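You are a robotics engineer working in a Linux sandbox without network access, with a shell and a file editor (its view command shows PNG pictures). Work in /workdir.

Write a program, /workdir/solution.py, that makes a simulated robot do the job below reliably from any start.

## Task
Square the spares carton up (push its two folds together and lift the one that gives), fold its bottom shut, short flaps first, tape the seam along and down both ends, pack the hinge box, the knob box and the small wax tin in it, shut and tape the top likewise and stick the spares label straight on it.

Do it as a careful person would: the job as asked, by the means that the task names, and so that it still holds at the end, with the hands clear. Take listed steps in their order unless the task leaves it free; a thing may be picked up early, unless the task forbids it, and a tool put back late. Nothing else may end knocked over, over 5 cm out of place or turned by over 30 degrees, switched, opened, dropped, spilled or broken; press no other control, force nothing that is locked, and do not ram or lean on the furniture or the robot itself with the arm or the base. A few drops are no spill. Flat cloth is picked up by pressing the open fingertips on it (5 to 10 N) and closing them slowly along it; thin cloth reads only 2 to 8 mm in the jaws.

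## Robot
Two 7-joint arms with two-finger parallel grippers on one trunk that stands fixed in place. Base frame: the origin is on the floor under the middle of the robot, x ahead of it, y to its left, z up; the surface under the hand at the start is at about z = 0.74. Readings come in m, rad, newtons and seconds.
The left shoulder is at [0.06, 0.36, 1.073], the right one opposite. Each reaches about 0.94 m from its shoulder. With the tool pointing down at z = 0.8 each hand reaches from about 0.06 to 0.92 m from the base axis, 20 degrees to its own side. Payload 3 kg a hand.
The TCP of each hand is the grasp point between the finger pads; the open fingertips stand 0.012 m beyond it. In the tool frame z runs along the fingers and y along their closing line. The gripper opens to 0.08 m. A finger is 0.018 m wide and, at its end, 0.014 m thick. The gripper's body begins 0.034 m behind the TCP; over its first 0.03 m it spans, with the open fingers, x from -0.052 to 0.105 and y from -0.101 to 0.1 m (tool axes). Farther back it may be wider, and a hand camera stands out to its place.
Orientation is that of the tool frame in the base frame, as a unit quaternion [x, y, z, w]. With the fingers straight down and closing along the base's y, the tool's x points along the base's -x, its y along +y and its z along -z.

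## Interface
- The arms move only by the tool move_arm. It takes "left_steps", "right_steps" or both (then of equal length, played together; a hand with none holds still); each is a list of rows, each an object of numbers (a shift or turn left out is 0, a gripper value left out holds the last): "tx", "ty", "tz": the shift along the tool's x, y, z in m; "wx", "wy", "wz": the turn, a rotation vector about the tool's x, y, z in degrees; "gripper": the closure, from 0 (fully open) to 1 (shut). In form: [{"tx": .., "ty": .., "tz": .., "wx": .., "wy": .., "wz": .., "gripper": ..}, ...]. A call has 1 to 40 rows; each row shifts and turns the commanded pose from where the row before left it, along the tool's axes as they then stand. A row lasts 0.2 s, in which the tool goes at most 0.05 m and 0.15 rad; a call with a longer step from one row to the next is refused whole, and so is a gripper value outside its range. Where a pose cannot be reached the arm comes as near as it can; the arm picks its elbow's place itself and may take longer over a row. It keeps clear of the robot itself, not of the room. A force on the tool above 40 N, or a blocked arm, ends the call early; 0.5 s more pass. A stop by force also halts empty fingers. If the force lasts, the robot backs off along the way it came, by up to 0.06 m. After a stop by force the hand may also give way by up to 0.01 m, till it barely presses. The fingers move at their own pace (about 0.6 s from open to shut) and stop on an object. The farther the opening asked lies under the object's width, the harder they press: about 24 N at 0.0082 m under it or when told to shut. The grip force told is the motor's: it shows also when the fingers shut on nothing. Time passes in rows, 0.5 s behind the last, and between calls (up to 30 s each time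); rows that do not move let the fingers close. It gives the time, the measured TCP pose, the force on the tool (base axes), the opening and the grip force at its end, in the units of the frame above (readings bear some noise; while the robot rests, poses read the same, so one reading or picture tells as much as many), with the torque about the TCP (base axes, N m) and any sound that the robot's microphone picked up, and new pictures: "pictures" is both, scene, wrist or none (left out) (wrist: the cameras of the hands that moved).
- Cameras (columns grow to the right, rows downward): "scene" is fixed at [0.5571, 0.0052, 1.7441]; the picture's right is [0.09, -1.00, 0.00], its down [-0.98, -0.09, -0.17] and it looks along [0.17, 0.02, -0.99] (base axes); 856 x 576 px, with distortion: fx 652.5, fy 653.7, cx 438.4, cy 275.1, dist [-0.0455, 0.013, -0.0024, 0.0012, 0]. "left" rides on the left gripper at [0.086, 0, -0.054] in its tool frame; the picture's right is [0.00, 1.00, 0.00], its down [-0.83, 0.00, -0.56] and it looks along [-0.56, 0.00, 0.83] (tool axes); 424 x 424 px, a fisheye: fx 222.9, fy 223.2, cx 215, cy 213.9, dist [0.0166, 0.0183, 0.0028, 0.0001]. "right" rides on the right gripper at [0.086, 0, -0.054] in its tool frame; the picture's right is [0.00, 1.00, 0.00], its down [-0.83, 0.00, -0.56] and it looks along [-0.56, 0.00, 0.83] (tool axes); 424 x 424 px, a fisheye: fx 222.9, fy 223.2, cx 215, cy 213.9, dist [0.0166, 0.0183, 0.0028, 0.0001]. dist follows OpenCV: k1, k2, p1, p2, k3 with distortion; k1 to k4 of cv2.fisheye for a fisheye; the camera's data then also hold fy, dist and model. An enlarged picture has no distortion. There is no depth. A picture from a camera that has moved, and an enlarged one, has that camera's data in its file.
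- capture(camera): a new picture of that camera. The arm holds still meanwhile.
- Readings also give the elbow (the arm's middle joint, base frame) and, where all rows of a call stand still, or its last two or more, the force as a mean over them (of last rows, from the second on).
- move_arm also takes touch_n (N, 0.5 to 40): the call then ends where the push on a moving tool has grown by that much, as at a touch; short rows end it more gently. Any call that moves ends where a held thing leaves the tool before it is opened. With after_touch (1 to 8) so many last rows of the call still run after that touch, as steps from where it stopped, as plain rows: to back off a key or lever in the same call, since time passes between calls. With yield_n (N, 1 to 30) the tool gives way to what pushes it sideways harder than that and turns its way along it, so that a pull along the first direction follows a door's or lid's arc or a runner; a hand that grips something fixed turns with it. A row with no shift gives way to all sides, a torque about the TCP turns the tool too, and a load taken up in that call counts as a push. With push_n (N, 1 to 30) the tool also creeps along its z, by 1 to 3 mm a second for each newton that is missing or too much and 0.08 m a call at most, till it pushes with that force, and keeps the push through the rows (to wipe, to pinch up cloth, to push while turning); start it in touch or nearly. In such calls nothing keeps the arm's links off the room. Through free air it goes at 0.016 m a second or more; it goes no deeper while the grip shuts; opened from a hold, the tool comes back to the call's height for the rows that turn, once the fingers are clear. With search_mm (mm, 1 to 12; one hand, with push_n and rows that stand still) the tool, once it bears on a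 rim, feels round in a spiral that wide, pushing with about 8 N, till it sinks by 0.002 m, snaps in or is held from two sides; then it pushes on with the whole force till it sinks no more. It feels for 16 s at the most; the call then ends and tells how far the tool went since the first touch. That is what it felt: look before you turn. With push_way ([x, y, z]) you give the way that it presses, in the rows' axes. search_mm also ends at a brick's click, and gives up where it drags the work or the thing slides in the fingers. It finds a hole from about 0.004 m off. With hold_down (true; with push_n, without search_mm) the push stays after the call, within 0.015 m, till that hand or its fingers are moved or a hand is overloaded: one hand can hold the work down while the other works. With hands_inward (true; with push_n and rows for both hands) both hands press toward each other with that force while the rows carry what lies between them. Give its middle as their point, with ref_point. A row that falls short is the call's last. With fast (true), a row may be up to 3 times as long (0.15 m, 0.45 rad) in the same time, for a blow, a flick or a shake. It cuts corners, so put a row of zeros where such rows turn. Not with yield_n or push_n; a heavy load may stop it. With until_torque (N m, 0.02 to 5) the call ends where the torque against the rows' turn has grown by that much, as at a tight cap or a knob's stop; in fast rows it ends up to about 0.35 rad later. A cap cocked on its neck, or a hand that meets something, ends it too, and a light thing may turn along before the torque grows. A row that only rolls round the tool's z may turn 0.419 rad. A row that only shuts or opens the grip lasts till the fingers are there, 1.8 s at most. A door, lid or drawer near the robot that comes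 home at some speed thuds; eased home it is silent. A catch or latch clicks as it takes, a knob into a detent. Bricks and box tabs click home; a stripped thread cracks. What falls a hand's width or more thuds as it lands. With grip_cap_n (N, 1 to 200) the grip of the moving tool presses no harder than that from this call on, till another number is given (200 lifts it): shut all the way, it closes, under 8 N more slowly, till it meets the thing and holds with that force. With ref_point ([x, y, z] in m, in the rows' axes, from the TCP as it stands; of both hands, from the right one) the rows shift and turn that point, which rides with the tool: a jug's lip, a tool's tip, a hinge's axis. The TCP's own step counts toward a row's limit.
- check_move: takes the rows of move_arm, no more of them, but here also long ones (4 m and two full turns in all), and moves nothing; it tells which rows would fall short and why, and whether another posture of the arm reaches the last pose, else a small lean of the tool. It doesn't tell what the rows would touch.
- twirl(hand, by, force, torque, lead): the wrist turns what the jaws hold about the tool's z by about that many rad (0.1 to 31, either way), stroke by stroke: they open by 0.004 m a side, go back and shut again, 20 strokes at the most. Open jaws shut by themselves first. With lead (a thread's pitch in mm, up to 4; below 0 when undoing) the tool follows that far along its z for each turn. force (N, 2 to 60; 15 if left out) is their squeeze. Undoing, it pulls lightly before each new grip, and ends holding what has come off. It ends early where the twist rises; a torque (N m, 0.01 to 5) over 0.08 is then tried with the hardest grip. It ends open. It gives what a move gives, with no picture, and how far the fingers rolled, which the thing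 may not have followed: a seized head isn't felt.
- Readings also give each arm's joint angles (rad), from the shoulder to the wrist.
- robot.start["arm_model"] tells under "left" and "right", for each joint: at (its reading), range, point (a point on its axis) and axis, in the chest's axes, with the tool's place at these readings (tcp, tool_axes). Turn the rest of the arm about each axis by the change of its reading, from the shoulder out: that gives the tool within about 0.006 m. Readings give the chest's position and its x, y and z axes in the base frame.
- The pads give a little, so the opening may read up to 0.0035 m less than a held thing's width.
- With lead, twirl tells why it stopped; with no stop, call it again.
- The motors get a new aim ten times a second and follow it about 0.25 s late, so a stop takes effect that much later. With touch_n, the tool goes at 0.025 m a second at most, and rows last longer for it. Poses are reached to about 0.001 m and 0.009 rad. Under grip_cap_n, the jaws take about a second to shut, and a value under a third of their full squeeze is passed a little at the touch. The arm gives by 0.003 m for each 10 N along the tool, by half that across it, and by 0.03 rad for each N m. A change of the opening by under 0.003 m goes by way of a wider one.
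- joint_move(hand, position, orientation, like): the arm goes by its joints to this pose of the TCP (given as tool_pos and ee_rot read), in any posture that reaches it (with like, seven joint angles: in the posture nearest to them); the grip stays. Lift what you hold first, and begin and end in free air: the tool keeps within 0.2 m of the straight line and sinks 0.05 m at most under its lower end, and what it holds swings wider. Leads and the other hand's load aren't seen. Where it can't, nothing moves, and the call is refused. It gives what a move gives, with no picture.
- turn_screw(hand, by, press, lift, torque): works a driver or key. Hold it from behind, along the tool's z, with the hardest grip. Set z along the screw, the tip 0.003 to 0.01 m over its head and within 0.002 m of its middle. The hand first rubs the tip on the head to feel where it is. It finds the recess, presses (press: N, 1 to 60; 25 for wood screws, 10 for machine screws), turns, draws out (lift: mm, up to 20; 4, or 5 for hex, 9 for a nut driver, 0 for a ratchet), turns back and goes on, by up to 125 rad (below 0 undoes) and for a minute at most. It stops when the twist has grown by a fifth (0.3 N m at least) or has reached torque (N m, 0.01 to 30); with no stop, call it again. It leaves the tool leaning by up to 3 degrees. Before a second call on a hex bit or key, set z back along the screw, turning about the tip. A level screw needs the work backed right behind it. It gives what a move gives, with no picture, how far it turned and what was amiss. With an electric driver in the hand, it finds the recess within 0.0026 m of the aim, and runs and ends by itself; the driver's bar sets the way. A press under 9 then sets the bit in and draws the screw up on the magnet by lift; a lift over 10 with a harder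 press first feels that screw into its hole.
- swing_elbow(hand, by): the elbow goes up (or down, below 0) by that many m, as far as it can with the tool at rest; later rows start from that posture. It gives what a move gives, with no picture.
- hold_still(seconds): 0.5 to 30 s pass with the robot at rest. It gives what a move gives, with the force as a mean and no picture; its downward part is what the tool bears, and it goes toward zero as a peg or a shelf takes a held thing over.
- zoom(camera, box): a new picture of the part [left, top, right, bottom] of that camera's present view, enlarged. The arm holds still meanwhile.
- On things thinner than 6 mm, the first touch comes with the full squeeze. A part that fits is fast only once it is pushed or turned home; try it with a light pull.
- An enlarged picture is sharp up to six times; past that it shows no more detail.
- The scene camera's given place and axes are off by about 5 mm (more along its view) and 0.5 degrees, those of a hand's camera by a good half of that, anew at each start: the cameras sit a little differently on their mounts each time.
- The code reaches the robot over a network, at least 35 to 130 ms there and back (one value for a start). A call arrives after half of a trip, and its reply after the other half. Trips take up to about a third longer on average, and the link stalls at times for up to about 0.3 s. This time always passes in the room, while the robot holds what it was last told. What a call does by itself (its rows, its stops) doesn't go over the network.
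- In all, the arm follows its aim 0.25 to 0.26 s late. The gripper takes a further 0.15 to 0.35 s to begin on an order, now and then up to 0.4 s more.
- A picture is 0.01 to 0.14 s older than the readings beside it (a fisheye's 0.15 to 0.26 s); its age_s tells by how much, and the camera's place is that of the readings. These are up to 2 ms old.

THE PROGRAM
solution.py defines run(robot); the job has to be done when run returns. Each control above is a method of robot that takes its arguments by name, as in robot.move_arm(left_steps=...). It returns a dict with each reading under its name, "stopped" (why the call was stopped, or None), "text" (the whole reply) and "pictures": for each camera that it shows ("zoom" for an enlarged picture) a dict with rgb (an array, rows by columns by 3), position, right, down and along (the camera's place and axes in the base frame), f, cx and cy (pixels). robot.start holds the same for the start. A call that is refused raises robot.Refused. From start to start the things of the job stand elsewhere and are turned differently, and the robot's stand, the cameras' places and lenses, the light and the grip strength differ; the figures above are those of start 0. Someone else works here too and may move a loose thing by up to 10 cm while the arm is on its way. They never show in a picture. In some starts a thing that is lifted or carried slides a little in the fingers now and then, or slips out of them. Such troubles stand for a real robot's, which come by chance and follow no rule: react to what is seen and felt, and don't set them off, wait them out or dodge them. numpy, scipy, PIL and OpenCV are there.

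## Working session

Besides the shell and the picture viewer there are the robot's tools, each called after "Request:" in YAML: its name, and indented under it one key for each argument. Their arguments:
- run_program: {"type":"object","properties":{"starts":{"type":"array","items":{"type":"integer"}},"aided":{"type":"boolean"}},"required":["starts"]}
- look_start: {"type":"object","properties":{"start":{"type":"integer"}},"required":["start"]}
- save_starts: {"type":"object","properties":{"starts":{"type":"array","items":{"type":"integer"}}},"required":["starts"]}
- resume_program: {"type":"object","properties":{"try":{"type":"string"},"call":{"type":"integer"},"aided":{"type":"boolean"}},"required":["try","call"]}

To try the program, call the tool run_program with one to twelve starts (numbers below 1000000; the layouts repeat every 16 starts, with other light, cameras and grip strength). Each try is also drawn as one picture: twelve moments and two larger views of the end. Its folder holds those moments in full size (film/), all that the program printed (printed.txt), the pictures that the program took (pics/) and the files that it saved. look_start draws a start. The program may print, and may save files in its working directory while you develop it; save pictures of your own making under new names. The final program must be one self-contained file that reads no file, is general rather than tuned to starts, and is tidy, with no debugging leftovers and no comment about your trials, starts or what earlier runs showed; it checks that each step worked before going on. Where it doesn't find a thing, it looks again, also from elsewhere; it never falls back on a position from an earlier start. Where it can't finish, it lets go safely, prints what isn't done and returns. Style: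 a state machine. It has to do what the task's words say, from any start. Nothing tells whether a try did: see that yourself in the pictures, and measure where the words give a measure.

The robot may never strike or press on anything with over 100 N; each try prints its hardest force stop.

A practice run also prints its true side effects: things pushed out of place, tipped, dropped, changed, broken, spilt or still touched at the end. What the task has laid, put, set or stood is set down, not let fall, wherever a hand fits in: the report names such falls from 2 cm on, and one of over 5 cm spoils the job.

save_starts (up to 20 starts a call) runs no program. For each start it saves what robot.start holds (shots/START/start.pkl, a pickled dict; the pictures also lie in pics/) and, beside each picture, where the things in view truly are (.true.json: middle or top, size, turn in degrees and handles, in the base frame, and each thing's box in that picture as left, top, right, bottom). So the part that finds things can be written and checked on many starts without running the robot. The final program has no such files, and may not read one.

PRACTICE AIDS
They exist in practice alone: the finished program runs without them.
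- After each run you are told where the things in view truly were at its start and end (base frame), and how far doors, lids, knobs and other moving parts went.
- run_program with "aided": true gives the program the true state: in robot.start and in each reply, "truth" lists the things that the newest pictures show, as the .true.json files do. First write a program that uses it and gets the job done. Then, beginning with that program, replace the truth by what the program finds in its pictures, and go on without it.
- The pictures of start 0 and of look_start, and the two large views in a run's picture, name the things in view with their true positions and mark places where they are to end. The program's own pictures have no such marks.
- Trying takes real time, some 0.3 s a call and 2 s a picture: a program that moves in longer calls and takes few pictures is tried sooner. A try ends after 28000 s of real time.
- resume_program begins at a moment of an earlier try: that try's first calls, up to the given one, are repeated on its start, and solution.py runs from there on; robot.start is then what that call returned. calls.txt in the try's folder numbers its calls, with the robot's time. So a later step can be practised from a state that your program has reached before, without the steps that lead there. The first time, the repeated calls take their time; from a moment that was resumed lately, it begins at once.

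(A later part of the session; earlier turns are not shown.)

```bash
cd /workdir; cat src/p2.py
```

```text
# ---------------------------------------------------------------------------------------------- sight

# Each colour has a measure of the logarithms of red, green and blue, about 1 on it and 0 around it, that tells
# it apart in any light, and weights for the plain values, which put its edges in the right place.
COLOURS = {
    "card": (lambda r, g, b: (r - b + 0.3) / 0.75, (1, 0, -1)),
    "shaded card": (lambda r, g, b: (r - b + 0.35) / 0.6 + np.clip(5 - b, 0, 1) / 2, (1, 0, -1)),
    "green": (lambda r, g, b: (g - 0.7 * r - 0.3 * b - 0.3 * np.maximum(r - b, 0)) / 0.35, (-1.5, 1, -0.3)),
    "blue": (lambda r, g, b: (1.5 * b - r / 2 - g - 0.1) / 0.7, (-1, -0.7, 1)),
    "yellow": (lambda r, g, b: np.minimum((g - r / 2 - b / 2) / 0.35, (r - b + 0.2) / 0.8), (0.5, 0.5, -1)),
    "red": (lambda r, g, b: (r / 2 + b / 2 - g) / 0.4, (0.7, -1, 0.3)),
    "white": (lambda r, g, b: (r - np.log(70)) / 0.9 - 2 * np.maximum(np.abs(r - b) - 0.3, 0), (1, 0, 0)),
}


class View:
    """One picture of a hand's camera. `mount` corrects the camera's stated place (a shift and a turn)."""

    def __init__(self, hand, picture, mount, width):
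        self.hand, self.mount, self.picture = hand, mount, picture
        self.position = np.array(picture["position"])
        self.axes = np.column_stack([unit(picture[axis]) for axis in ("right", "down", "along")])
        self.centre = np.array([picture["cx"], picture["cy"]]) - 0.5
        self.rgb = np.asarray(picture["rgb"], np.float32)
        self.gap = picture["f"] * np.arctan(width / 0.22) - 10
        self.maps = {}

    def colour(self, name):
        if name not in self.maps:
            measure, weights = COLOURS[name]
            likeness = np.clip(measure(*np.log(np.moveaxis(self.rgb, 2, 0) + 6)), -0.2, 1.3)
            self.maps[name] = np.dstack([likeness, self.rgb @ weights]).astype(np.float32)
        return self.maps[name]

    def pixels(self, points, mount=None):
        mount = self.mount if mount is None else mount
        rays = (points - self.position) @ self.axes
        x, y, z = np.moveaxis(rays + mount[:3] + np.cross(mount[3:], rays), -1, 0)
        radius = np.hypot(x, y) + 1e-12
        angle = np.arctan2(radius, z)
        scale = angle * np.polyval([*self.picture["dist"][::-1], 1], angle ** 2) / radius
        return self.centre + np.stack([self.picture["f"] * scale * x, self.picture["fy"] * scale * y], -1)

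    def shows(self, pixels):
        """Which pixels lie in the picture and clear of the camera's own hand."""
        right, low = np.moveaxis(pixels - self.centre, -1, 0)
        framed = (np.abs(right) < 203) & (low > -208) & (np.hypot(right, low) < 235)
        return framed & ((low < 48) | ((low < 115) & (np.abs(right) < self.gap)))

    def read(self, colour, pixels):
        """A colour's likeness and its plain weighted value at a grid of pixels."""
        grid = pixels.astype(np.float32)
        values = cv2.remap(self.colour(colour), grid, None, cv2.INTER_LINEAR, borderMode=cv2.BORDER_REPLICATE)
        return np.moveaxis(values, 2, 0)

    def warmth(self, points):
        """How much redder than blue a grid of points looks."""
        rgb = cv2.remap(self.rgb, self.pixels(points).astype(np.float32), None, cv2.INTER_LINEAR) + 6
        return np.log(rgb[..., 0] / rgb[..., 2])

    def outline(self, solids):
        """Spots along the outline of some convex solids: two corners each and the share of the way between."""
        corners = np.concatenate(solids)
        rays = (corners - self.position) @ axes(corners.mean(0) - self.position, self.axes[:, 0])
        flat = (self.picture["f"] * rays[:, :2] / np.maximum(rays[:, 2:], 0.02)).astype(np.float32)
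        ends = np.cumsum([0] + [len(solid) for solid in solids])
        hulls = [low + cv2.convexHull(flat[low:high], returnPoints=False).ravel() for low, high in zip(ends, ends[1:])]
        first = np.concatenate(hulls)
        second = np.concatenate([np.roll(hull, -1) for hull in hulls])
        sides = flat[second] - flat[first]
        lengths = np.linalg.norm(sides, axis=1) + 1e-6
        outward = np.column_stack([sides[:, 1], -sides[:, 0]]) / lengths[:, None]
        along = np.interp(np.arange(1, lengths.sum(), 3), np.cumsum([0, *lengths]), range(len(first) + 1))
        side, share = along.astype(int), along % 1
        beside = flat[first[side]] + share[:, None] * sides[side] + 2.5 * outward[side]
        beyond = beside @ outward.T - np.sum(flat[first] * outward, 1)
        free = np.maximum.reduceat(beyond, np.cumsum([0] + [len(hull) for hull in hulls[:-1]]), 1).min(1) > 0
        return first[side[free]], second[side[free]], share[free, None]

    def match(self, colour, solids, reach):
        """Looks for the colour's edge within `reach` pixels of each spot of the solids' outline."""
        first, second, share = self.outline(solids)
        corners = np.concatenate(solids)
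        spots = corners[first] + share * (corners[second] - corners[first])
        pixels = self.pixels(spots)
        ahead = self.pixels(spots + 0.01 * (corners[second] - corners[first])) - pixels
        normals = np.column_stack([ahead[:, 1], -ahead[:, 0]]) / (np.linalg.norm(ahead, axis=1)[:, None] + 1e-9)
        offsets = np.arange(-reach - 1, reach + 2)
        lines = self.read(colour, pixels[:, None] + np.arange(-reach - 4, reach + 5)[:, None] * normals[:, None])
        means = (lines[..., :-2] + lines[..., 1:-1] + lines[..., 2:]) / 3
        inside, (drop, steps) = means[0, :, :-4], means[..., :-4] - means[..., 4:]
        merit = (inside > 0.4) * np.clip(drop, 0, 0.5) * np.sqrt(np.maximum(steps, 0))
        peaks = (steps[:, 1:-1] >= steps[:, :-2]) & (steps[:, 1:-1] > steps[:, 2:])
        merit = merit[:, 1:-1] * peaks * np.exp(-0.5 * (offsets[1:-1] / reach) ** 2)
        row, top = np.arange(len(merit)), 1 + np.argmax(merit, 1)
        before, peak, after = (steps[row, top + k] for k in (-1, 0, 1))
        offset = offsets[top] + np.clip((after - before) / (2 * np.maximum(2 * peak - before - after, 1e-3)), -1, 1)
        edges = pixels + offset[:, None] * normals
        shown = self.shows(pixels)
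        found = shown & self.shows(edges) & (merit.max(1) > 0) & (drop[row, top] > 0.15) & (peak > 12)
        return Match(first[found], second[found], share[found], edges[found], normals[found], shown.sum(), len(shown))


@dataclass
class Match:
    """Edges found in a picture for spots on an outline, and how many spots were in sight, of how many."""
    first: np.ndarray
    second: np.ndarray
    share: np.ndarray
    edges: np.ndarray
    normals: np.ndarray
    shown: int
    spots: int

    def misses(self, view, corners, mount):
        spots = corners[self.first] + self.share * (corners[self.second] - corners[self.first])
        return np.sum((view.pixels(spots, mount) - self.edges) * self.normals, 1)


def fit(views, colour, model, guess, spread, reaches=(10, 6, 4, 3), aligning=False):
    """Adjusts the numbers of a model (numbers -> convex solids) till its outline lies on the colour's edges.

    `spread` says how far each number may be from the guess. When aligning, six more numbers for each hand
    follow the model's own: its camera's mount. Returns the numbers and the share of the outline that fits.
    """
    guess, spread = np.array(guess, float), np.array(spread, float)
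    own = len(guess) - 12 * aligning

    def misses(numbers):
        corners = np.concatenate(model(numbers[:own]))
        mounts = dict(zip(SIDE, numbers[own:].reshape(-1, 6)))
        return np.concatenate([match.misses(view, corners, mounts.get(view.hand))
                               for view, match in zip(views, matches)])

    numbers = guess.copy()
    for reach in reaches:
        matches = [view.match(colour, model(numbers[:own]), reach) for view in views]
        miss = misses(numbers)
        slopes = np.column_stack([(misses(numbers + nudge) - miss) * 100 for nudge in np.diag(spread / 100)])
        change = np.zeros(len(guess))
        for scale in reach * np.array([1, 0.5, 0.3, 0.2]):
            weights = 0.3 / (1 + ((miss + slopes @ change) / scale) ** 2) ** 2
            change = -np.linalg.solve(slopes.T * weights @ slopes + np.eye(len(guess)),
                                      slopes.T * weights @ miss + (numbers - guess) / spread)
        numbers += change * spread
    shown = max(sum(match.shown for match in matches), 0.8 * min(match.spots for match in matches), 1)
    return numbers, np.sum(np.abs(misses(numbers)) < 1.5) / shown


def best(fits):
    return max(fits, key=lambda result: result[1])


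def block(xs, ys, zs):
    return np.array(list(product(xs, ys, zs)), float)


def drum(x, y, radius, zs):
    return np.array([[x + radius * cos(angle), y + radius * sin(angle), z] for angle in range(0, 360, 15) for z in zs])


@dataclass(frozen=True, eq=False)
class Thing:
    """Something that lies level, known by the solids in it that have one colour (`in_shade`: if its sides are dark)."""
    name: str
    colour: str
    solids: tuple
    yaws: range
    size: tuple = ()
    in_shade: tuple = ()

    def model(self, place, shaded=False):
        frame = standing(*place)
        return [carry(frame, solid) for solid in (self.in_shade if shaded else self.solids)]

    def gap(self, place, points):
        """How far points lie from the thing's footprint, seen from above."""
        local = (np.asarray(points)[..., :2] - place[:2]) @ rot(Z, place[2])[:2, :2]
        return np.linalg.norm(np.maximum(np.abs(local) - np.array(self.size[:2]) / 2, 0), axis=-1)

    def rim(self, place, length=0.0, width=0.0):
        """Points round the footprint, made longer and wider by so much."""
        spots = block((-0.5, 0, 0.5), (-0.5, 0, 0.5), [0]) * np.add(self.size, (length, width, 0))
        return carry(standing(*place), spots)

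    def fit(self, views, place):
        """The place near this one that best fits the views, and how well it fits."""
        return best(fit(views, self.colour, partial(self.model, shaded=shaded), place, [0.02, 0.02, 10, 0.0001], (8, 5, 3, 3))
                    for shaded in {False, bool(self.in_shade)})

    def search(self, views):
        """The best place (x, y, yaw, z) anywhere on the table, and how well it fits."""
        return best(self.fit(views, place) for view in views for place in self.candidates(view))

    def candidates(self, view):
        """The places where a stencil of the thing best fits the view, spread out as a map of the table."""
        corners = np.concatenate(self.solids)
        radius = np.linalg.norm(corners[:, :2], axis=1).max()
        cell = max(0.003, radius / 35)
        xs, ys = np.meshgrid(np.arange(0.36, 1.15, cell), np.arange(-0.8, 0.8, cell))
        pixels = view.pixels(np.stack([xs, ys, np.full_like(xs, TABLE + corners[:, 2].max())], -1))
        chart = np.where(view.shows(pixels), view.read(self.colour, pixels)[0], np.float32(0.3))
        half = int(radius / cell) + 4
        responses = []
        for yaw in self.yaws:
            stencil = np.zeros((2 * half + 1,) * 2, np.float32)
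            for solid in self.solids:
                cells = np.rint((solid @ rot(Z, yaw).T)[:, :2] / cell + half).astype(np.int32)
                cv2.fillConvexPoly(stencil, cv2.convexHull(cells), 1)
            border = cv2.dilate(stencil, np.ones((5, 5))) - stencil
            responses.append(cv2.filter2D(chart, -1, stencil / stencil.sum() - border / border.sum()))
        response, turned = np.where(xs > 0.5, np.max(responses, 0), -1), np.argmax(responses, 0)
        for _ in range(2):
            top = np.unravel_index(np.argmax(response), response.shape)
            yield np.array([xs[top], ys[top], self.yaws[turned[top]], TABLE])
            response[np.hypot(xs - xs[top], ys - ys[top]) < radius] = -1


def printed_box(name, colour, length, width, height):
    """A small box, known by the coloured patch on its lid."""
    patch = block((-0.4 * length, 0.4 * length), (-0.35 * width, 0.35 * width), [height])
    return Thing(name, colour, (patch,), range(0, 180, 15), (length, width, height))


HINGES = printed_box("hinge box", "green", 0.1, 0.048, 0.03)
KNOBS = printed_box("knob box", "blue", 0.085, 0.052, 0.036)
TIN = Thing("small wax tin", "yellow", (drum(0, 0, 0.028, (0.002, 0.034)),), range(1), (0.056, 0.056, 0.034),
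            in_shade=(drum(0, 0, 0.028, [0.033]),))
ITEMS = (KNOBS, HINGES, TIN)
GUN = Thing("tape gun", "red", (block((-0.1535, -0.03), (-0.026, -0.006), (0.018, 0.04)),
                                drum(0.037, 0.009, 0.037, [0.052])), range(0, 360, 10))
FEEDER_HEIGHT = 0.075
LABEL = Thing("spares label", "white", (block((-0.038, 0.038), (-0.057, 0.057), [FEEDER_HEIGHT]),), range(-170, 0, 10))
FLAT = Thing("flat carton", "card", (block((-0.1285, 0.1285), (0.03, 0.191), (0.004, 0.009)),
                                     block((-0.1315, 0.1315), (-0.191, 0.03), (0.008, 0.0125))),
             range(-60, 61, 6), (0.262, 0.38, 0.0125))

# The opened carton: inside half sizes, board and flaps. Its frame has x along the seam and the front wall at -y.
HALF_LENGTH, HALF_WIDTH, BOARD, FLAP = 0.11, 0.08, 0.0035, 0.08


@dataclass(frozen=True)
class Carton:
    """The opened carton: `lying` on its front wall, standing `inverted` on its top flaps, or `upright`.

    `shear` is the angle at its corners. The flaps that are uppermost (when lying, those toward the robot)
    are at 0 in line with their walls and at 90 when shut; `ends` are the short ones at -x and +x.
    """
    posture: str
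    x: float
    y: float
    yaw: float
    shear: float = 90
    front: float = 0
    back: float = 0
    ends: tuple = (0, 0)

    @property
    def frame(self):
        level = standing(self.x, self.y, self.yaw)
        if self.posture != "lying":
            return level
        return level @ pose([0.131, 0, BOARD + HALF_WIDTH * sin(self.shear)], axes(-X, -Y))

    @property
    def long_hinge(self):
        return 0.103 if self.posture == "upright" else 0.182

    @property
    def short_hinge(self):
        return self.long_hinge - 0.0035

    @property
    def top(self):
        return self.long_hinge + BOARD / 2

    def is_under(self, point):
        return np.all(np.abs(carry(np.linalg.inv(self.frame), point)[:2]) < [HALF_LENGTH, HALF_WIDTH])

    def numbers(self):
        return [self.x, self.y, self.yaw, self.shear, self.front, self.back, *self.ends]

    def adjusted(self, numbers):
        return Carton(self.posture, *numbers[:6], tuple(numbers[6:]))

    def solids(self):
        across = np.array([cos(self.shear), sin(self.shear), 0])
        plates = [(-HALF_WIDTH * across, X, HALF_LENGTH, self.long_hinge, self.front),
                  (HALF_WIDTH * across, -X, HALF_LENGTH, self.long_hinge, self.back),
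                  (-HALF_LENGTH * X, -across, HALF_WIDTH, self.short_hinge, self.ends[0]),
                  (HALF_LENGTH * X, across, HALF_WIDTH, self.short_hinge, self.ends[1])]
        solids = []
        for middle, along, half, hinge, fold in plates:
            out = np.cross(along, Z)
            wall = block((-half - 0.002, half + 0.002), (0, BOARD), (self.long_hinge - hinge, hinge))
            flap = block((0.002 - half, half - 0.002), (-BOARD / 2, BOARD / 2), (0, FLAP)) @ rot(X, fold).T
            solids += [middle + solid @ [along, out, Z] for solid in (wall, flap + [0, BOARD / 2, hinge])]
        if self.posture == "upright":
            solids.append(block((-HALF_LENGTH, HALF_LENGTH), (-HALF_WIDTH, HALF_WIDTH), (0, 0.007)))
        frame = self.frame
        return [carry(frame, solid) for solid in solids]

    def fit(self, views):
        """The carton that best fits the views, starting from this one, and how well it fits.

        The views tell little about an upright front flap, so one that has not been folded is taken as straight.
        """
        front, slack = (-2.5, 0.5) if abs(self.front) < 10 else (self.front, 12)
        numbers, score = fit(views, "shaded card", lambda numbers: self.adjusted(numbers).solids(),
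                             replace(self, front=front).numbers(), [0.03, 0.03, 10, 8, slack, 12, 10, 10],
                             (18, 14, 10, 7, 5, 3, 3))
        return self.adjusted(numbers), score

    def taped(self, views):
        """The share of the seam that has tape across it, which is of a warmer colour than the board beside it."""
        spots = carry(self.frame, block(np.linspace(-0.1, 0.1, 41), (-0.055, -0.008, 0.008, 0.055), [self.top]))
        warmth = np.mean([view.warmth(spots.reshape(-1, 4, 3)) for view in views], 0)
        return np.mean(warmth[:, 1:3].min(1) > np.median(warmth[:, ::3]) + 0.25)
```

```bash
cd /workdir; sed -n 1,420p src/p3.py
```

```text
# ------------------------------------------------------------------------------- hand poses for the work

STATION_X = 0.64
TRAVEL_Z = 1.07
GUN_WEIGHT = 4.1
GUN_ROLLER = np.array([0.141, -0.05, 0.029])
ROLLER_RADIUS = 0.012
TAPE_END = 0.047
HANDLE = 0.022
GUN_GRASP = pose([-0.036, -0.016, 0.029], down(0))


def aloft(hand_pose, height=TRAVEL_Z):
    """The same pose, raised to a height from which the hand can travel."""
    return raised(hand_pose, max(height - hand_pose[2, 3], 0))


def on_folds(flat, middle, left_rise, right_rise, squeeze, left_lean, right_lean):
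    """Both hands, with their fingers' edges on the folds of a carton whose two lower walls rise in a V."""
    crease = np.array([0, middle, 0.004])
    left = crease + 2 * HALF_LENGTH * np.array([0, cos(left_rise), sin(left_rise)])
    right = crease + 2 * HALF_WIDTH * np.array([0, -cos(right_rise), sin(right_rise)])
    inward = squeeze * unit(right - left)
    return on_fold(flat, 1, left + inward, left_lean), on_fold(flat, -1, right - inward, right_lean)


def on_fold(flat, side, point, lean):
    return flat @ touching(point, rot(X, -side * lean) @ down(90 * side), across=FINGER_HALF_WIDTH)


def on_short_flap(carton, side, shear, fold, radius, off=0.0):
    """The open hand, leaning outward, with its inner finger on the outside of a short flap."""
    along = -np.array([cos(shear), sin(shear), 0])
    out = side * np.cross(along, Z)
    point = (-side * HALF_LENGTH * X + carton.short_hinge * Z + 0.01 * side * along
             + radius * (cos(fold) * Z - sin(fold) * out) + (BOARD + off) * (cos(fold) * out + sin(fold) * Z))
    rotation = axes(-cos(35) * Z - sin(35) * out, along)
    return carton.frame @ touching(point, rotation, along=-np.sign(rotation[:, 1] @ out) * (OPEN / 2 + FINGER_THICKNESS))


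def on_long_flap(carton, side, fold, radius, lean, off=0.0, inside=False):
    """The half open hand, leaning outward, with both fingers on one face of a long flap."""
    out = side * Y
    normal = (-1 if inside else 1) * (cos(fold) * out + sin(fold) * Z)
    point = (HALF_WIDTH * out + carton.long_hinge * Z + radius * (cos(fold) * Z - sin(fold) * out)
             + (off if inside else off + BOARD) * normal)
    rotation = axes(-cos(lean) * Z - sin(lean) * out, out)
    return carton.frame @ touching(point, rotation, across=-FINGER_HALF_WIDTH * np.sign(rotation[:, 0] @ normal))


def on_front_edge(carton, fold, radius):
    """The fingers' ends on the front flap's free edge: pushed there, the carton does not slide away."""
    point = np.array([0, -HALF_WIDTH, carton.long_hinge]) + rot(X, -fold) @ [0, -0.002, radius]
    return carton.frame @ touching(point, axes(sin(32) * Y - cos(32) * Z, -Y))


def on_front_corner(carton, fold, width):
    """One finger on the front flap; as the flap shuts, the other comes to lie against the wall under it."""
    hinge = np.array([0, -HALF_WIDTH - BOARD / 2, carton.long_hinge])
    point = hinge + rot(X, -fold) @ [0, -BOARD / 2, width * cos(42) - BOARD]
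    return carton.frame @ touching(point, rot(X, 42) @ down(0), along=width / 2)


def with_gun(carton, roller, x, height, slope, y):
    """The hand that holds the gun's roller at a point over the seam, the gun sloping down away from the robot."""
    forward, up = cos(slope) * X - sin(slope) * Z, sin(slope) * X + cos(slope) * Z
    rotation = np.column_stack([forward, up, np.cross(forward, up)])
    return carton.frame @ pose([x, y, carton.top + height] - rotation @ roller, rotation) @ GUN_GRASP


def on_long_walls(carton, height, roll, slope, gap):
    """Both open hands, pointing at each other, with their fingers' ends on the two long walls."""
    reach = HALF_WIDTH + BOARD + gap + FINGER_HALF_WIDTH * abs(sin(slope))
    height += FINGER_HALF_WIDTH * (1 - cos(slope))
    return tuple(carton.frame @ touching([0, side * reach, height],
                                         rot(Y, roll) @ rot(X, side * slope) @ axes(-side * Y, Z)) for side in (1, -1))


def in_carton(carton, x, height, roll):
    """The hand, which only just fits, inside the carton; a roll swings its fingers toward the near end."""
    return carton.frame @ pose([x - 0.068 * sin(roll), -0.025, height], rot(Y, roll) @ down(-90))


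def pinching(frame, x, height, pitch, width=0.0):
    """The hand that slopes down along a frame's x, with the inner edge of its lower fingertip at a point."""
    rotation = axes(cos(pitch) * X - sin(pitch) * Z, -Y)
    return frame @ touching([x, 0, height], rotation, along=-np.sign(rotation[2, 1]) * width / 2)


# -------------------------------------------------------------------------------------------- the job

class Job:
    """The state machine. Each state does one step, checks it and returns the state that follows."""

    MOST_TRIES = 5
    MOST_VISITS = 25

    def __init__(self, robot):
        self.arms = Arms(robot)
        self.visits, self.setbacks = Counter(), Counter()
        self.mounts = {hand: np.zeros(6) for hand in SIDE}
        self.places = {}
        self.held = {}
        self.carton = None
        self.prospect = None
        self.roller = GUN_ROLLER
        self.gun_home = None
        self.station_y = None
        self.unpacked = list(ITEMS)
        self.undone = ["square the carton up", "fold the bottom shut", "tape the bottom", "pack the carton",
                       "fold the top shut", "tape the top", "stick the label on"]

    def run(self):
        state = self.survey
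        while state:
            state = self.step(state)
        print(f"Not done: {', '.join(self.undone)}." if self.undone else "The carton is packed, shut and labelled.")

    def step(self, state):
        """Runs a state and returns the next one. A setback leads to take_stock, unless it keeps coming back."""
        stage = state.__name__, len(self.undone)
        self.visits[stage] += 1
        try:
            return state() if self.visits[stage] <= self.MOST_VISITS else None
        except (Setback, self.arms.robot.Refused) as setback:
            print(f"{state.__name__}: {setback}")
            self.setbacks[stage] += 1
            self.let_go()
            return self.take_stock if self.setbacks[stage] < self.MOST_TRIES else None

    def tick_off(self, step):
        if step in self.undone:
            self.undone.remove(step)

    def is_done(self, step):
        return step not in self.undone

    @property
    def face(self):
        """Which face of the carton is uppermost."""
        return "top" if self.carton.posture == "upright" else "bottom"

    def let_go(self):
        """Takes both hands up out of the work and sets down what they hold; a hand that steadies the carton is last."""
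        for hand in ("right", "left"):
            try:
                thing, _ = self.held.get(hand, (None, None))
                if thing and self.arms.width(hand) < 0.015:
                    self.note_loss(hand, thing)
                elif thing is GUN:
                    self.put_gun_back()
                elif not thing and 0.001 < self.arms.width(hand) < 0.01:
                    self.arms.grip(hand, 0.03)
                self.arms.move(**{hand: aloft(self.arms.at(hand))}, step=0.02)
                if hand in self.held:
                    self.set_down(hand, self.places[thing])
            except (Setback, self.arms.robot.Refused) as setback:
                print(f"while letting go: {setback}")

    def note_loss(self, hand, thing):
        """A gun that has slipped out has to go back to its place; an item that fell into the carton stays there."""
        self.forget(hand)
        if thing is GUN and self.gun_home is None:
            self.gun_home = self.places[GUN]
        if thing in self.unpacked and self.carton and self.carton.is_under(self.arms.at(hand)[:3, 3]):
            self.unpacked.remove(thing)

    def both(self, pairs, **options):
        """Moves the two hands together through (left, right) pairs of poses."""
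        left, right = zip(*pairs)
        return self.arms.move(left, right, **options)

    # Looking.

    def views(self, width=None, **ways):
        """Takes hands to places and a picture from each."""
        self.arms.move(**ways, width=width)
        self.arms.rest(*ways, pictures="wrist")
        pictures = self.arms.reply["pictures"]
        return [View(hand, pictures[hand], self.mounts[hand], self.arms.width(hand)) for hand in ways]

    def table_views(self):
        """Ever new views of the whole table."""
        for x, y, yaw in ((0.72, 0.26, 0), (0.78, 0.42, 25), (0.78, 0.13, 0)):
            yield self.views(**{hand: [aloft(self.arms.at(hand)), gaze([x, y * side, TABLE], yaw * side, 12, 0.47)]
                                for hand, side in SIDE.items()})

    def locate(self, thing, views):
        """Looks for a thing in some views, first where it was, and notes its place. Returns whether it was seen."""
        place, score = thing.fit(views, self.places[thing]) if thing in self.places else (None, 0)
        if score < 0.65:
            place, score = best([thing.search(views), (place, score)])
        if thing in ITEMS and not self.carton and FLAT in self.places and FLAT.gap(self.places[FLAT], place) == 0:
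            place, score = thing.fit(views, [*place[:3], TABLE + FLAT.size[2]])
        if score > 0.45:
            self.places[thing] = place
        return score > 0.45

    def find(self, things):
        """Searches the table for things, from more places if need be. Returns the first views."""
        first = None
        for views in self.table_views():
            first = first or views
            things = [thing for thing in things if not self.locate(thing, views)]
            if not things:
                return first
        raise Setback(f"the {things[0].name} is not to be seen")

    def close_in(self, hand, thing, look_from, width):
        """Looks at a thing from close by till it is seen to lie where the hand is aimed."""
        for _ in range(4):
            expected = self.places[thing]
            spot = look_from(expected)
            way = [aloft(spot, min(self.arms.at(hand)[2, 3], TRAVEL_Z)), spot]
            if not self.locate(thing, self.views(**{hand: way}, width=width)):
                break
            if np.linalg.norm(self.places[thing][:2] - expected[:2]) < 0.012:
                return self.places[thing]
        raise Setback(f"the {thing.name} is not where it was")

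    def inspect(self):
        """Looks at the opened carton with both cameras and sees whether it is as in prospect or still as it was."""
        guesses = [guess for guess in (self.prospect, self.carton) if guess]
        middle = [guesses[0].x, guesses[0].y, TABLE + 0.7 * guesses[0].long_hinge]
        for swing in (60, 35):
            views = self.views(**{hand: [aloft(self.arms.at(hand)), gaze(middle, -swing * side, 27, 0.42)]
                                  for hand, side in SIDE.items()})
            for hand in SIDE:
                self.arms.lift_elbow(hand)
            carton, score = best(guess.fit(views) for guess in guesses)
            for guess, x, y in product(guesses, (0, -0.06, 0.06), (0, -0.06, 0.06)):
                if score < 0.65:
                    carton, score = best([(carton, score), replace(guess, x=guess.x + x, y=guess.y + y).fit(views)])
            moved = (replace(guess, x=carton.x, y=carton.y, yaw=carton.yaw) for guess in guesses)
            carton, score = best([(carton, score), *(guess.fit(views) for guess in moved)])
            # Shut and bottom up, it has the outline of an open one that is upright: the tape tells them apart.
            if carton.posture == "inverted" and self.is_done("tape the bottom") and carton.taped(views) < 0.5:
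                carton, score = Carton("upright", carton.x, carton.y, carton.yaw).fit(views)
            if score > 0.5:
                self.carton, self.prospect = carton, None
                return views
        raise Setback("the carton is not as it should be")

    def look_inside(self):
        """Looks down into the open carton. Returns how far along the seam each item that is seen there lies."""
        frame, seen = self.carton.frame, {}
        views = self.views(left=in_carton(self.carton, 0, 0.21, 0))
        for item in ITEMS:
            place, score = best(item.fit(views, [*spot[:2], self.carton.yaw + 90, spot[2]])
                                for spot in carry(frame, block(np.linspace(-0.084, 0.084, 13), [-0.025], [2 * BOARD])))
            if score > 0.6 and self.carton.is_under([*place[:2], 0]):
                seen[item] = carry(np.linalg.inv(frame), [*place[:2], 0])[0]
        self.unpacked = [item for item in self.unpacked if item not in seen]
        return seen

    # Handling loose things.

    def grasp_for(self, hand, item, place, most_lean=35):
        """The most upright grasp of an item that the arm reaches, or None."""
        centre = carry(standing(*place), [0, 0, item.size[2] - 0.004])
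        away = heading(centre - self.arms.shoulder(hand))
        yaws = away + np.arange(0, 360, 30) if item is TIN else place[2] + np.array([0, 180])
        others = [other for other in self.unpacked if other is not item]
        for lean in range(0, most_lean + 1, 5):
            options = []
            for yaw in yaws:
                pitch, roll = lean * np.clip(2 * cos(away - yaw), -1, 1), min(lean, 12) * sin(away - yaw)
                grasp = pose(centre + 0.0001 * lean * Z, rot(Z, yaw) @ rot(Y, -pitch) @ rot(X, roll) @ down(0))
                if pitch <= 20 and self.arms.reaches(hand, grasp, 0.005):
                    fingers = carry(grasp, [[0, -0.045, 0], [0, 0.045, 0]])
                    room = min([0.025] + [other.gap(self.places[other], fingers).min() for other in others])
                    options.append((room - 0.00002 * abs(wrap(yaw - away + 60 * SIDE[hand])), grasp))
            if options:
                return max(options, key=lambda option: option[0])[1]
        return None

    def pick_up(self, hand, thing, grasp_at, width):
        """Grasps a thing that is `width` wide and lifts it a little; `grasp_at` gives the grasp for its place."""
        def grasp_or_stop(place):
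            if (grasp := grasp_at(place)) is None:
                raise Setback(f"the {thing.name} is out of reach")
            return grasp

        place = self.close_in(hand, thing, lambda place: backed(grasp_or_stop(place), 0.12), OPEN)
        grasp = grasp_or_stop(place)
        self.arms.move(**{hand: backed(grasp, 0.035)}, step=0.025, width=width + 0.022)
        if self.arms.move(**{hand: grasp}, step=0.01, touch_n=8):
            raise Setback(f"the fingers came down on something by the {thing.name}")
        if abs(self.arms.grip(hand, 0) - width) > 0.005:
            self.arms.grip(hand, OPEN)
            raise Setback(f"the fingers missed the {thing.name}")
        self.held[hand] = thing, np.linalg.inv(standing(*place)) @ self.arms.at(hand)
        self.arms.load[hand] = GUN_WEIGHT if thing is GUN else 1.3
        self.arms.move(**{hand: raised(grasp, 0.06)}, step=0.012)
        if self.arms.width(hand) < width - 0.006:
            raise Setback(f"the {thing.name} slipped out")

    def forget(self, hand):
        self.held.pop(hand, None)
        self.arms.load[hand] = 0.0

    def release(self, hand):
        """Opens the fingers just enough to leave what they hold."""
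        self.forget(hand)
        self.arms.grip(hand, self.arms.width(hand) + 0.016)

    def set_down(self, hand, place):
        thing, grasp = self.held[hand]
        target = standing(*place) @ grasp
        self.arms.move(**{hand: [aloft(target, self.arms.at(hand)[2, 3]), raised(target, 0.025)]}, step=0.03, turn=0.1)
        self.arms.move(**{hand: raised(target, -0.006)}, touch_n=1.5 + self.arms.load[hand] * 0.6)
        self.release(hand)
        self.places[thing] = place
        self.arms.move(**{hand: backed(self.arms.at(hand), 0.09)}, step=0.025)

    def room_at(self, item, place):
        """How far an item at a place, with fingers at its sides, would be from the other things."""
        rim = np.concatenate([item.rim(place), item.rim(place, -item.size[0], 0.04)])
        others = [(other, self.places[other]) for other in (*self.unpacked, FLAT) if other is not item]
        return min(other.gap(where, rim).min() for other, where in others)

    def is_parked(self, item, place):
        """Whether an item is out of the way of the work and can be picked from straight above."""
        return (item.rim(place)[:, 1].min() > self.station_y + 0.24
                and FLAT.gap(self.places[FLAT], item.rim(place)).min() > 0.025
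                and self.grasp_for("left", item, place, 5) is not None)

    def parking_place(self, item):
        """The roomiest place to the left of the work for the item that the left hand holds."""
        now, shoulder = self.places[item], self.arms.shoulder("left")
        options = []
        for x, y, turn in product(np.arange(0.57, 0.83, 0.025), np.arange(0.28, 0.46, 0.025), (0, 40, -40)):
            y += self.station_y
            place = np.array([x, y, now[2] + turn + heading([x, y] - shoulder[:2]) - heading(now[:2] - shoulder[:2]), TABLE])
            rim = item.rim(place)
            if rim[:, 0].min() > 0.53 and self.station_y + 0.25 < rim[:, 1].min() and rim[:, 1].max() < self.station_y + 0.49:
                cost = 0.02 * np.linalg.norm(place[:2] - now[:2]) + 0.00005 * abs(turn)
                options.append((cost - min(self.room_at(item, place), 0.045), place))
        for _, place in sorted(options, key=lambda option: option[0]):
            if (self.arms.reaches("left", standing(*place) @ self.held["left"][1], 0.01) and self.is_parked(item, place)
                    and self.grasp_for("left", item, place + [0.01, 0, 0, 0], 0) is not None):
                return place
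        raise Setback(f"there is no room for the {item.name}")

    def pull_nearer(self, item):
        """Slides an item that is too far off to be grasped toward the robot, with the fingertips on its lid."""
        hand = min(SIDE, key=lambda hand: np.linalg.norm(self.places[item][:2] - self.arms.shoulder(hand)[:2]))

        def contact(place):
            away = heading(place[:2] - self.arms.shoulder(hand)[:2])
            for forward, lean in product((0.006, -0.002, -0.01, -0.016), (30, 45)):
                spot = standing(*place[:2], away, place[3]) @ touching(
                    [forward, 0, item.size[2]], rot(Y, -lean) @ down(180), across=-FINGER_HALF_WIDTH)
                if self.arms.reaches(hand, spot):
                    return spot
            raise Setback(f"the {item.name} is out of reach")

        def merit(shift):
            graspable = self.grasp_for(hand, item, place + 0.8 * shift, 30) is not None
            return graspable, min(self.room_at(item, place + shift), 0.01) - 0.05 * np.linalg.norm(shift)

        place = self.close_in(hand, item, lambda place: backed(contact(place), 0.12), OPEN)
        back = heading(self.arms.shoulder(hand)[:2] - place[:2])
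        shift = max((length * np.array([cos(back + swerve), sin(back + swerve), 0, 0])
                     for length in (0.03, 0.045, 0.06, 0.08) for swerve in (0, 30, -30, 55, -55)), key=merit)
        spot = contact(place)
        self.arms.move(**{hand: raised(spot, 0.015)}, step=0.025, width=0)
        self.arms.move(**{hand: spot}, step=0.008)
        self.arms.push(hand, -Z, 7)
        self.arms.move(**{hand: shifted(self.arms.aim[hand], [*shift[:2], 0])}, step=0.008)
        self.arms.move(**{hand: backed(raised(self.arms.aim[hand], 0.02), 0.06)}, step=0.02)
        self.places[item] = place + shift
        if not self.locate(item, self.views(**{hand: backed(spot, 0.13)}, width=OPEN)):
            raise Setback(f"the {item.name} is not where it was")
        if np.linalg.norm((self.places[item] - place)[:2]) < 0.006:
            raise Setback(f"the {item.name} will not slide")

    # The states.

    def survey(self):
        """Finds everything, learns from the flat carton how the cameras sit and chooses where to work."""
        views = self.find([FLAT, GUN, LABEL, *ITEMS])
        x, y = self.places[FLAT][:2]
        for reach, yaw, tilt in ((0.17, 70, -8), (0, -60, 27)):
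            views += self.views(**{hand: gaze([x, y + reach * side, TABLE + 0.04], yaw * side, tilt, 0.42)
                                   for hand, side in SIDE.items()})
        numbers, score = fit(views, FLAT.colour, FLAT.model, [*self.places[FLAT], *np.zeros(12)],
                             [0.02, 0.02, 5, 0.0001] + ([0.002] * 3 + [0.004] * 3) * 2, (6, 4, 3, 3), aligning=True)
        if score < 0.55:
            raise Setback("the views of the flat carton do not agree")
        self.places[FLAT] = numbers[:4]
        for hand, mount in zip(SIDE, numbers[4:].reshape(2, 6)):
            self.mounts[hand][:] = mount
        roller = carry(standing(*self.places[GUN]), [[0.141, -0.05, 0], [0.037, 0.008, 0]])[:, 1] + [0.013, 0.054]
        feeder = carry(standing(*self.places[LABEL]), block((-0.06, 0.06), (-0.03, 0.085), [0]))[:, 1]
        self.station_y = max(roller.max() + 0.27, feeder.max() + 0.24, -0.05)
        return self.clear_space

    def clear_space(self):
        """Brings the things to be packed to the left of the work and within easy reach, the nearest first."""
        waiting = [item for item in ITEMS if not self.is_parked(item, self.places[item])]
        if not waiting:
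            return self.place_flat
        item = min(waiting, key=lambda item: self.places[item][0])
        hand = next((hand for hand in SIDE if self.grasp_for(hand, item, self.places[item]) is not None), None)
        self.stand_by(*SIDE)
        if hand is None:
            self.pull_nearer(item)
            return self.clear_space
        self.pick_up(hand, item, lambda place: self.grasp_for(hand, item, place), item.size[1])
        if hand == "left":
            self.set_down(hand, self.parking_place(item))
        else:
            x, y, _ = carry(standing(*self.places[FLAT]), [0, -0.03, 0])
            self.set_down(hand, np.array([x, y, self.places[item][2], TABLE + FLAT.size[2]]))
        return self.clear_space

    def stand_by(self, *hands):
        """Takes hands up and out of the way."""
        self.arms.move(**{hand: [aloft(self.arms.at(hand), TABLE + 0.2),
```

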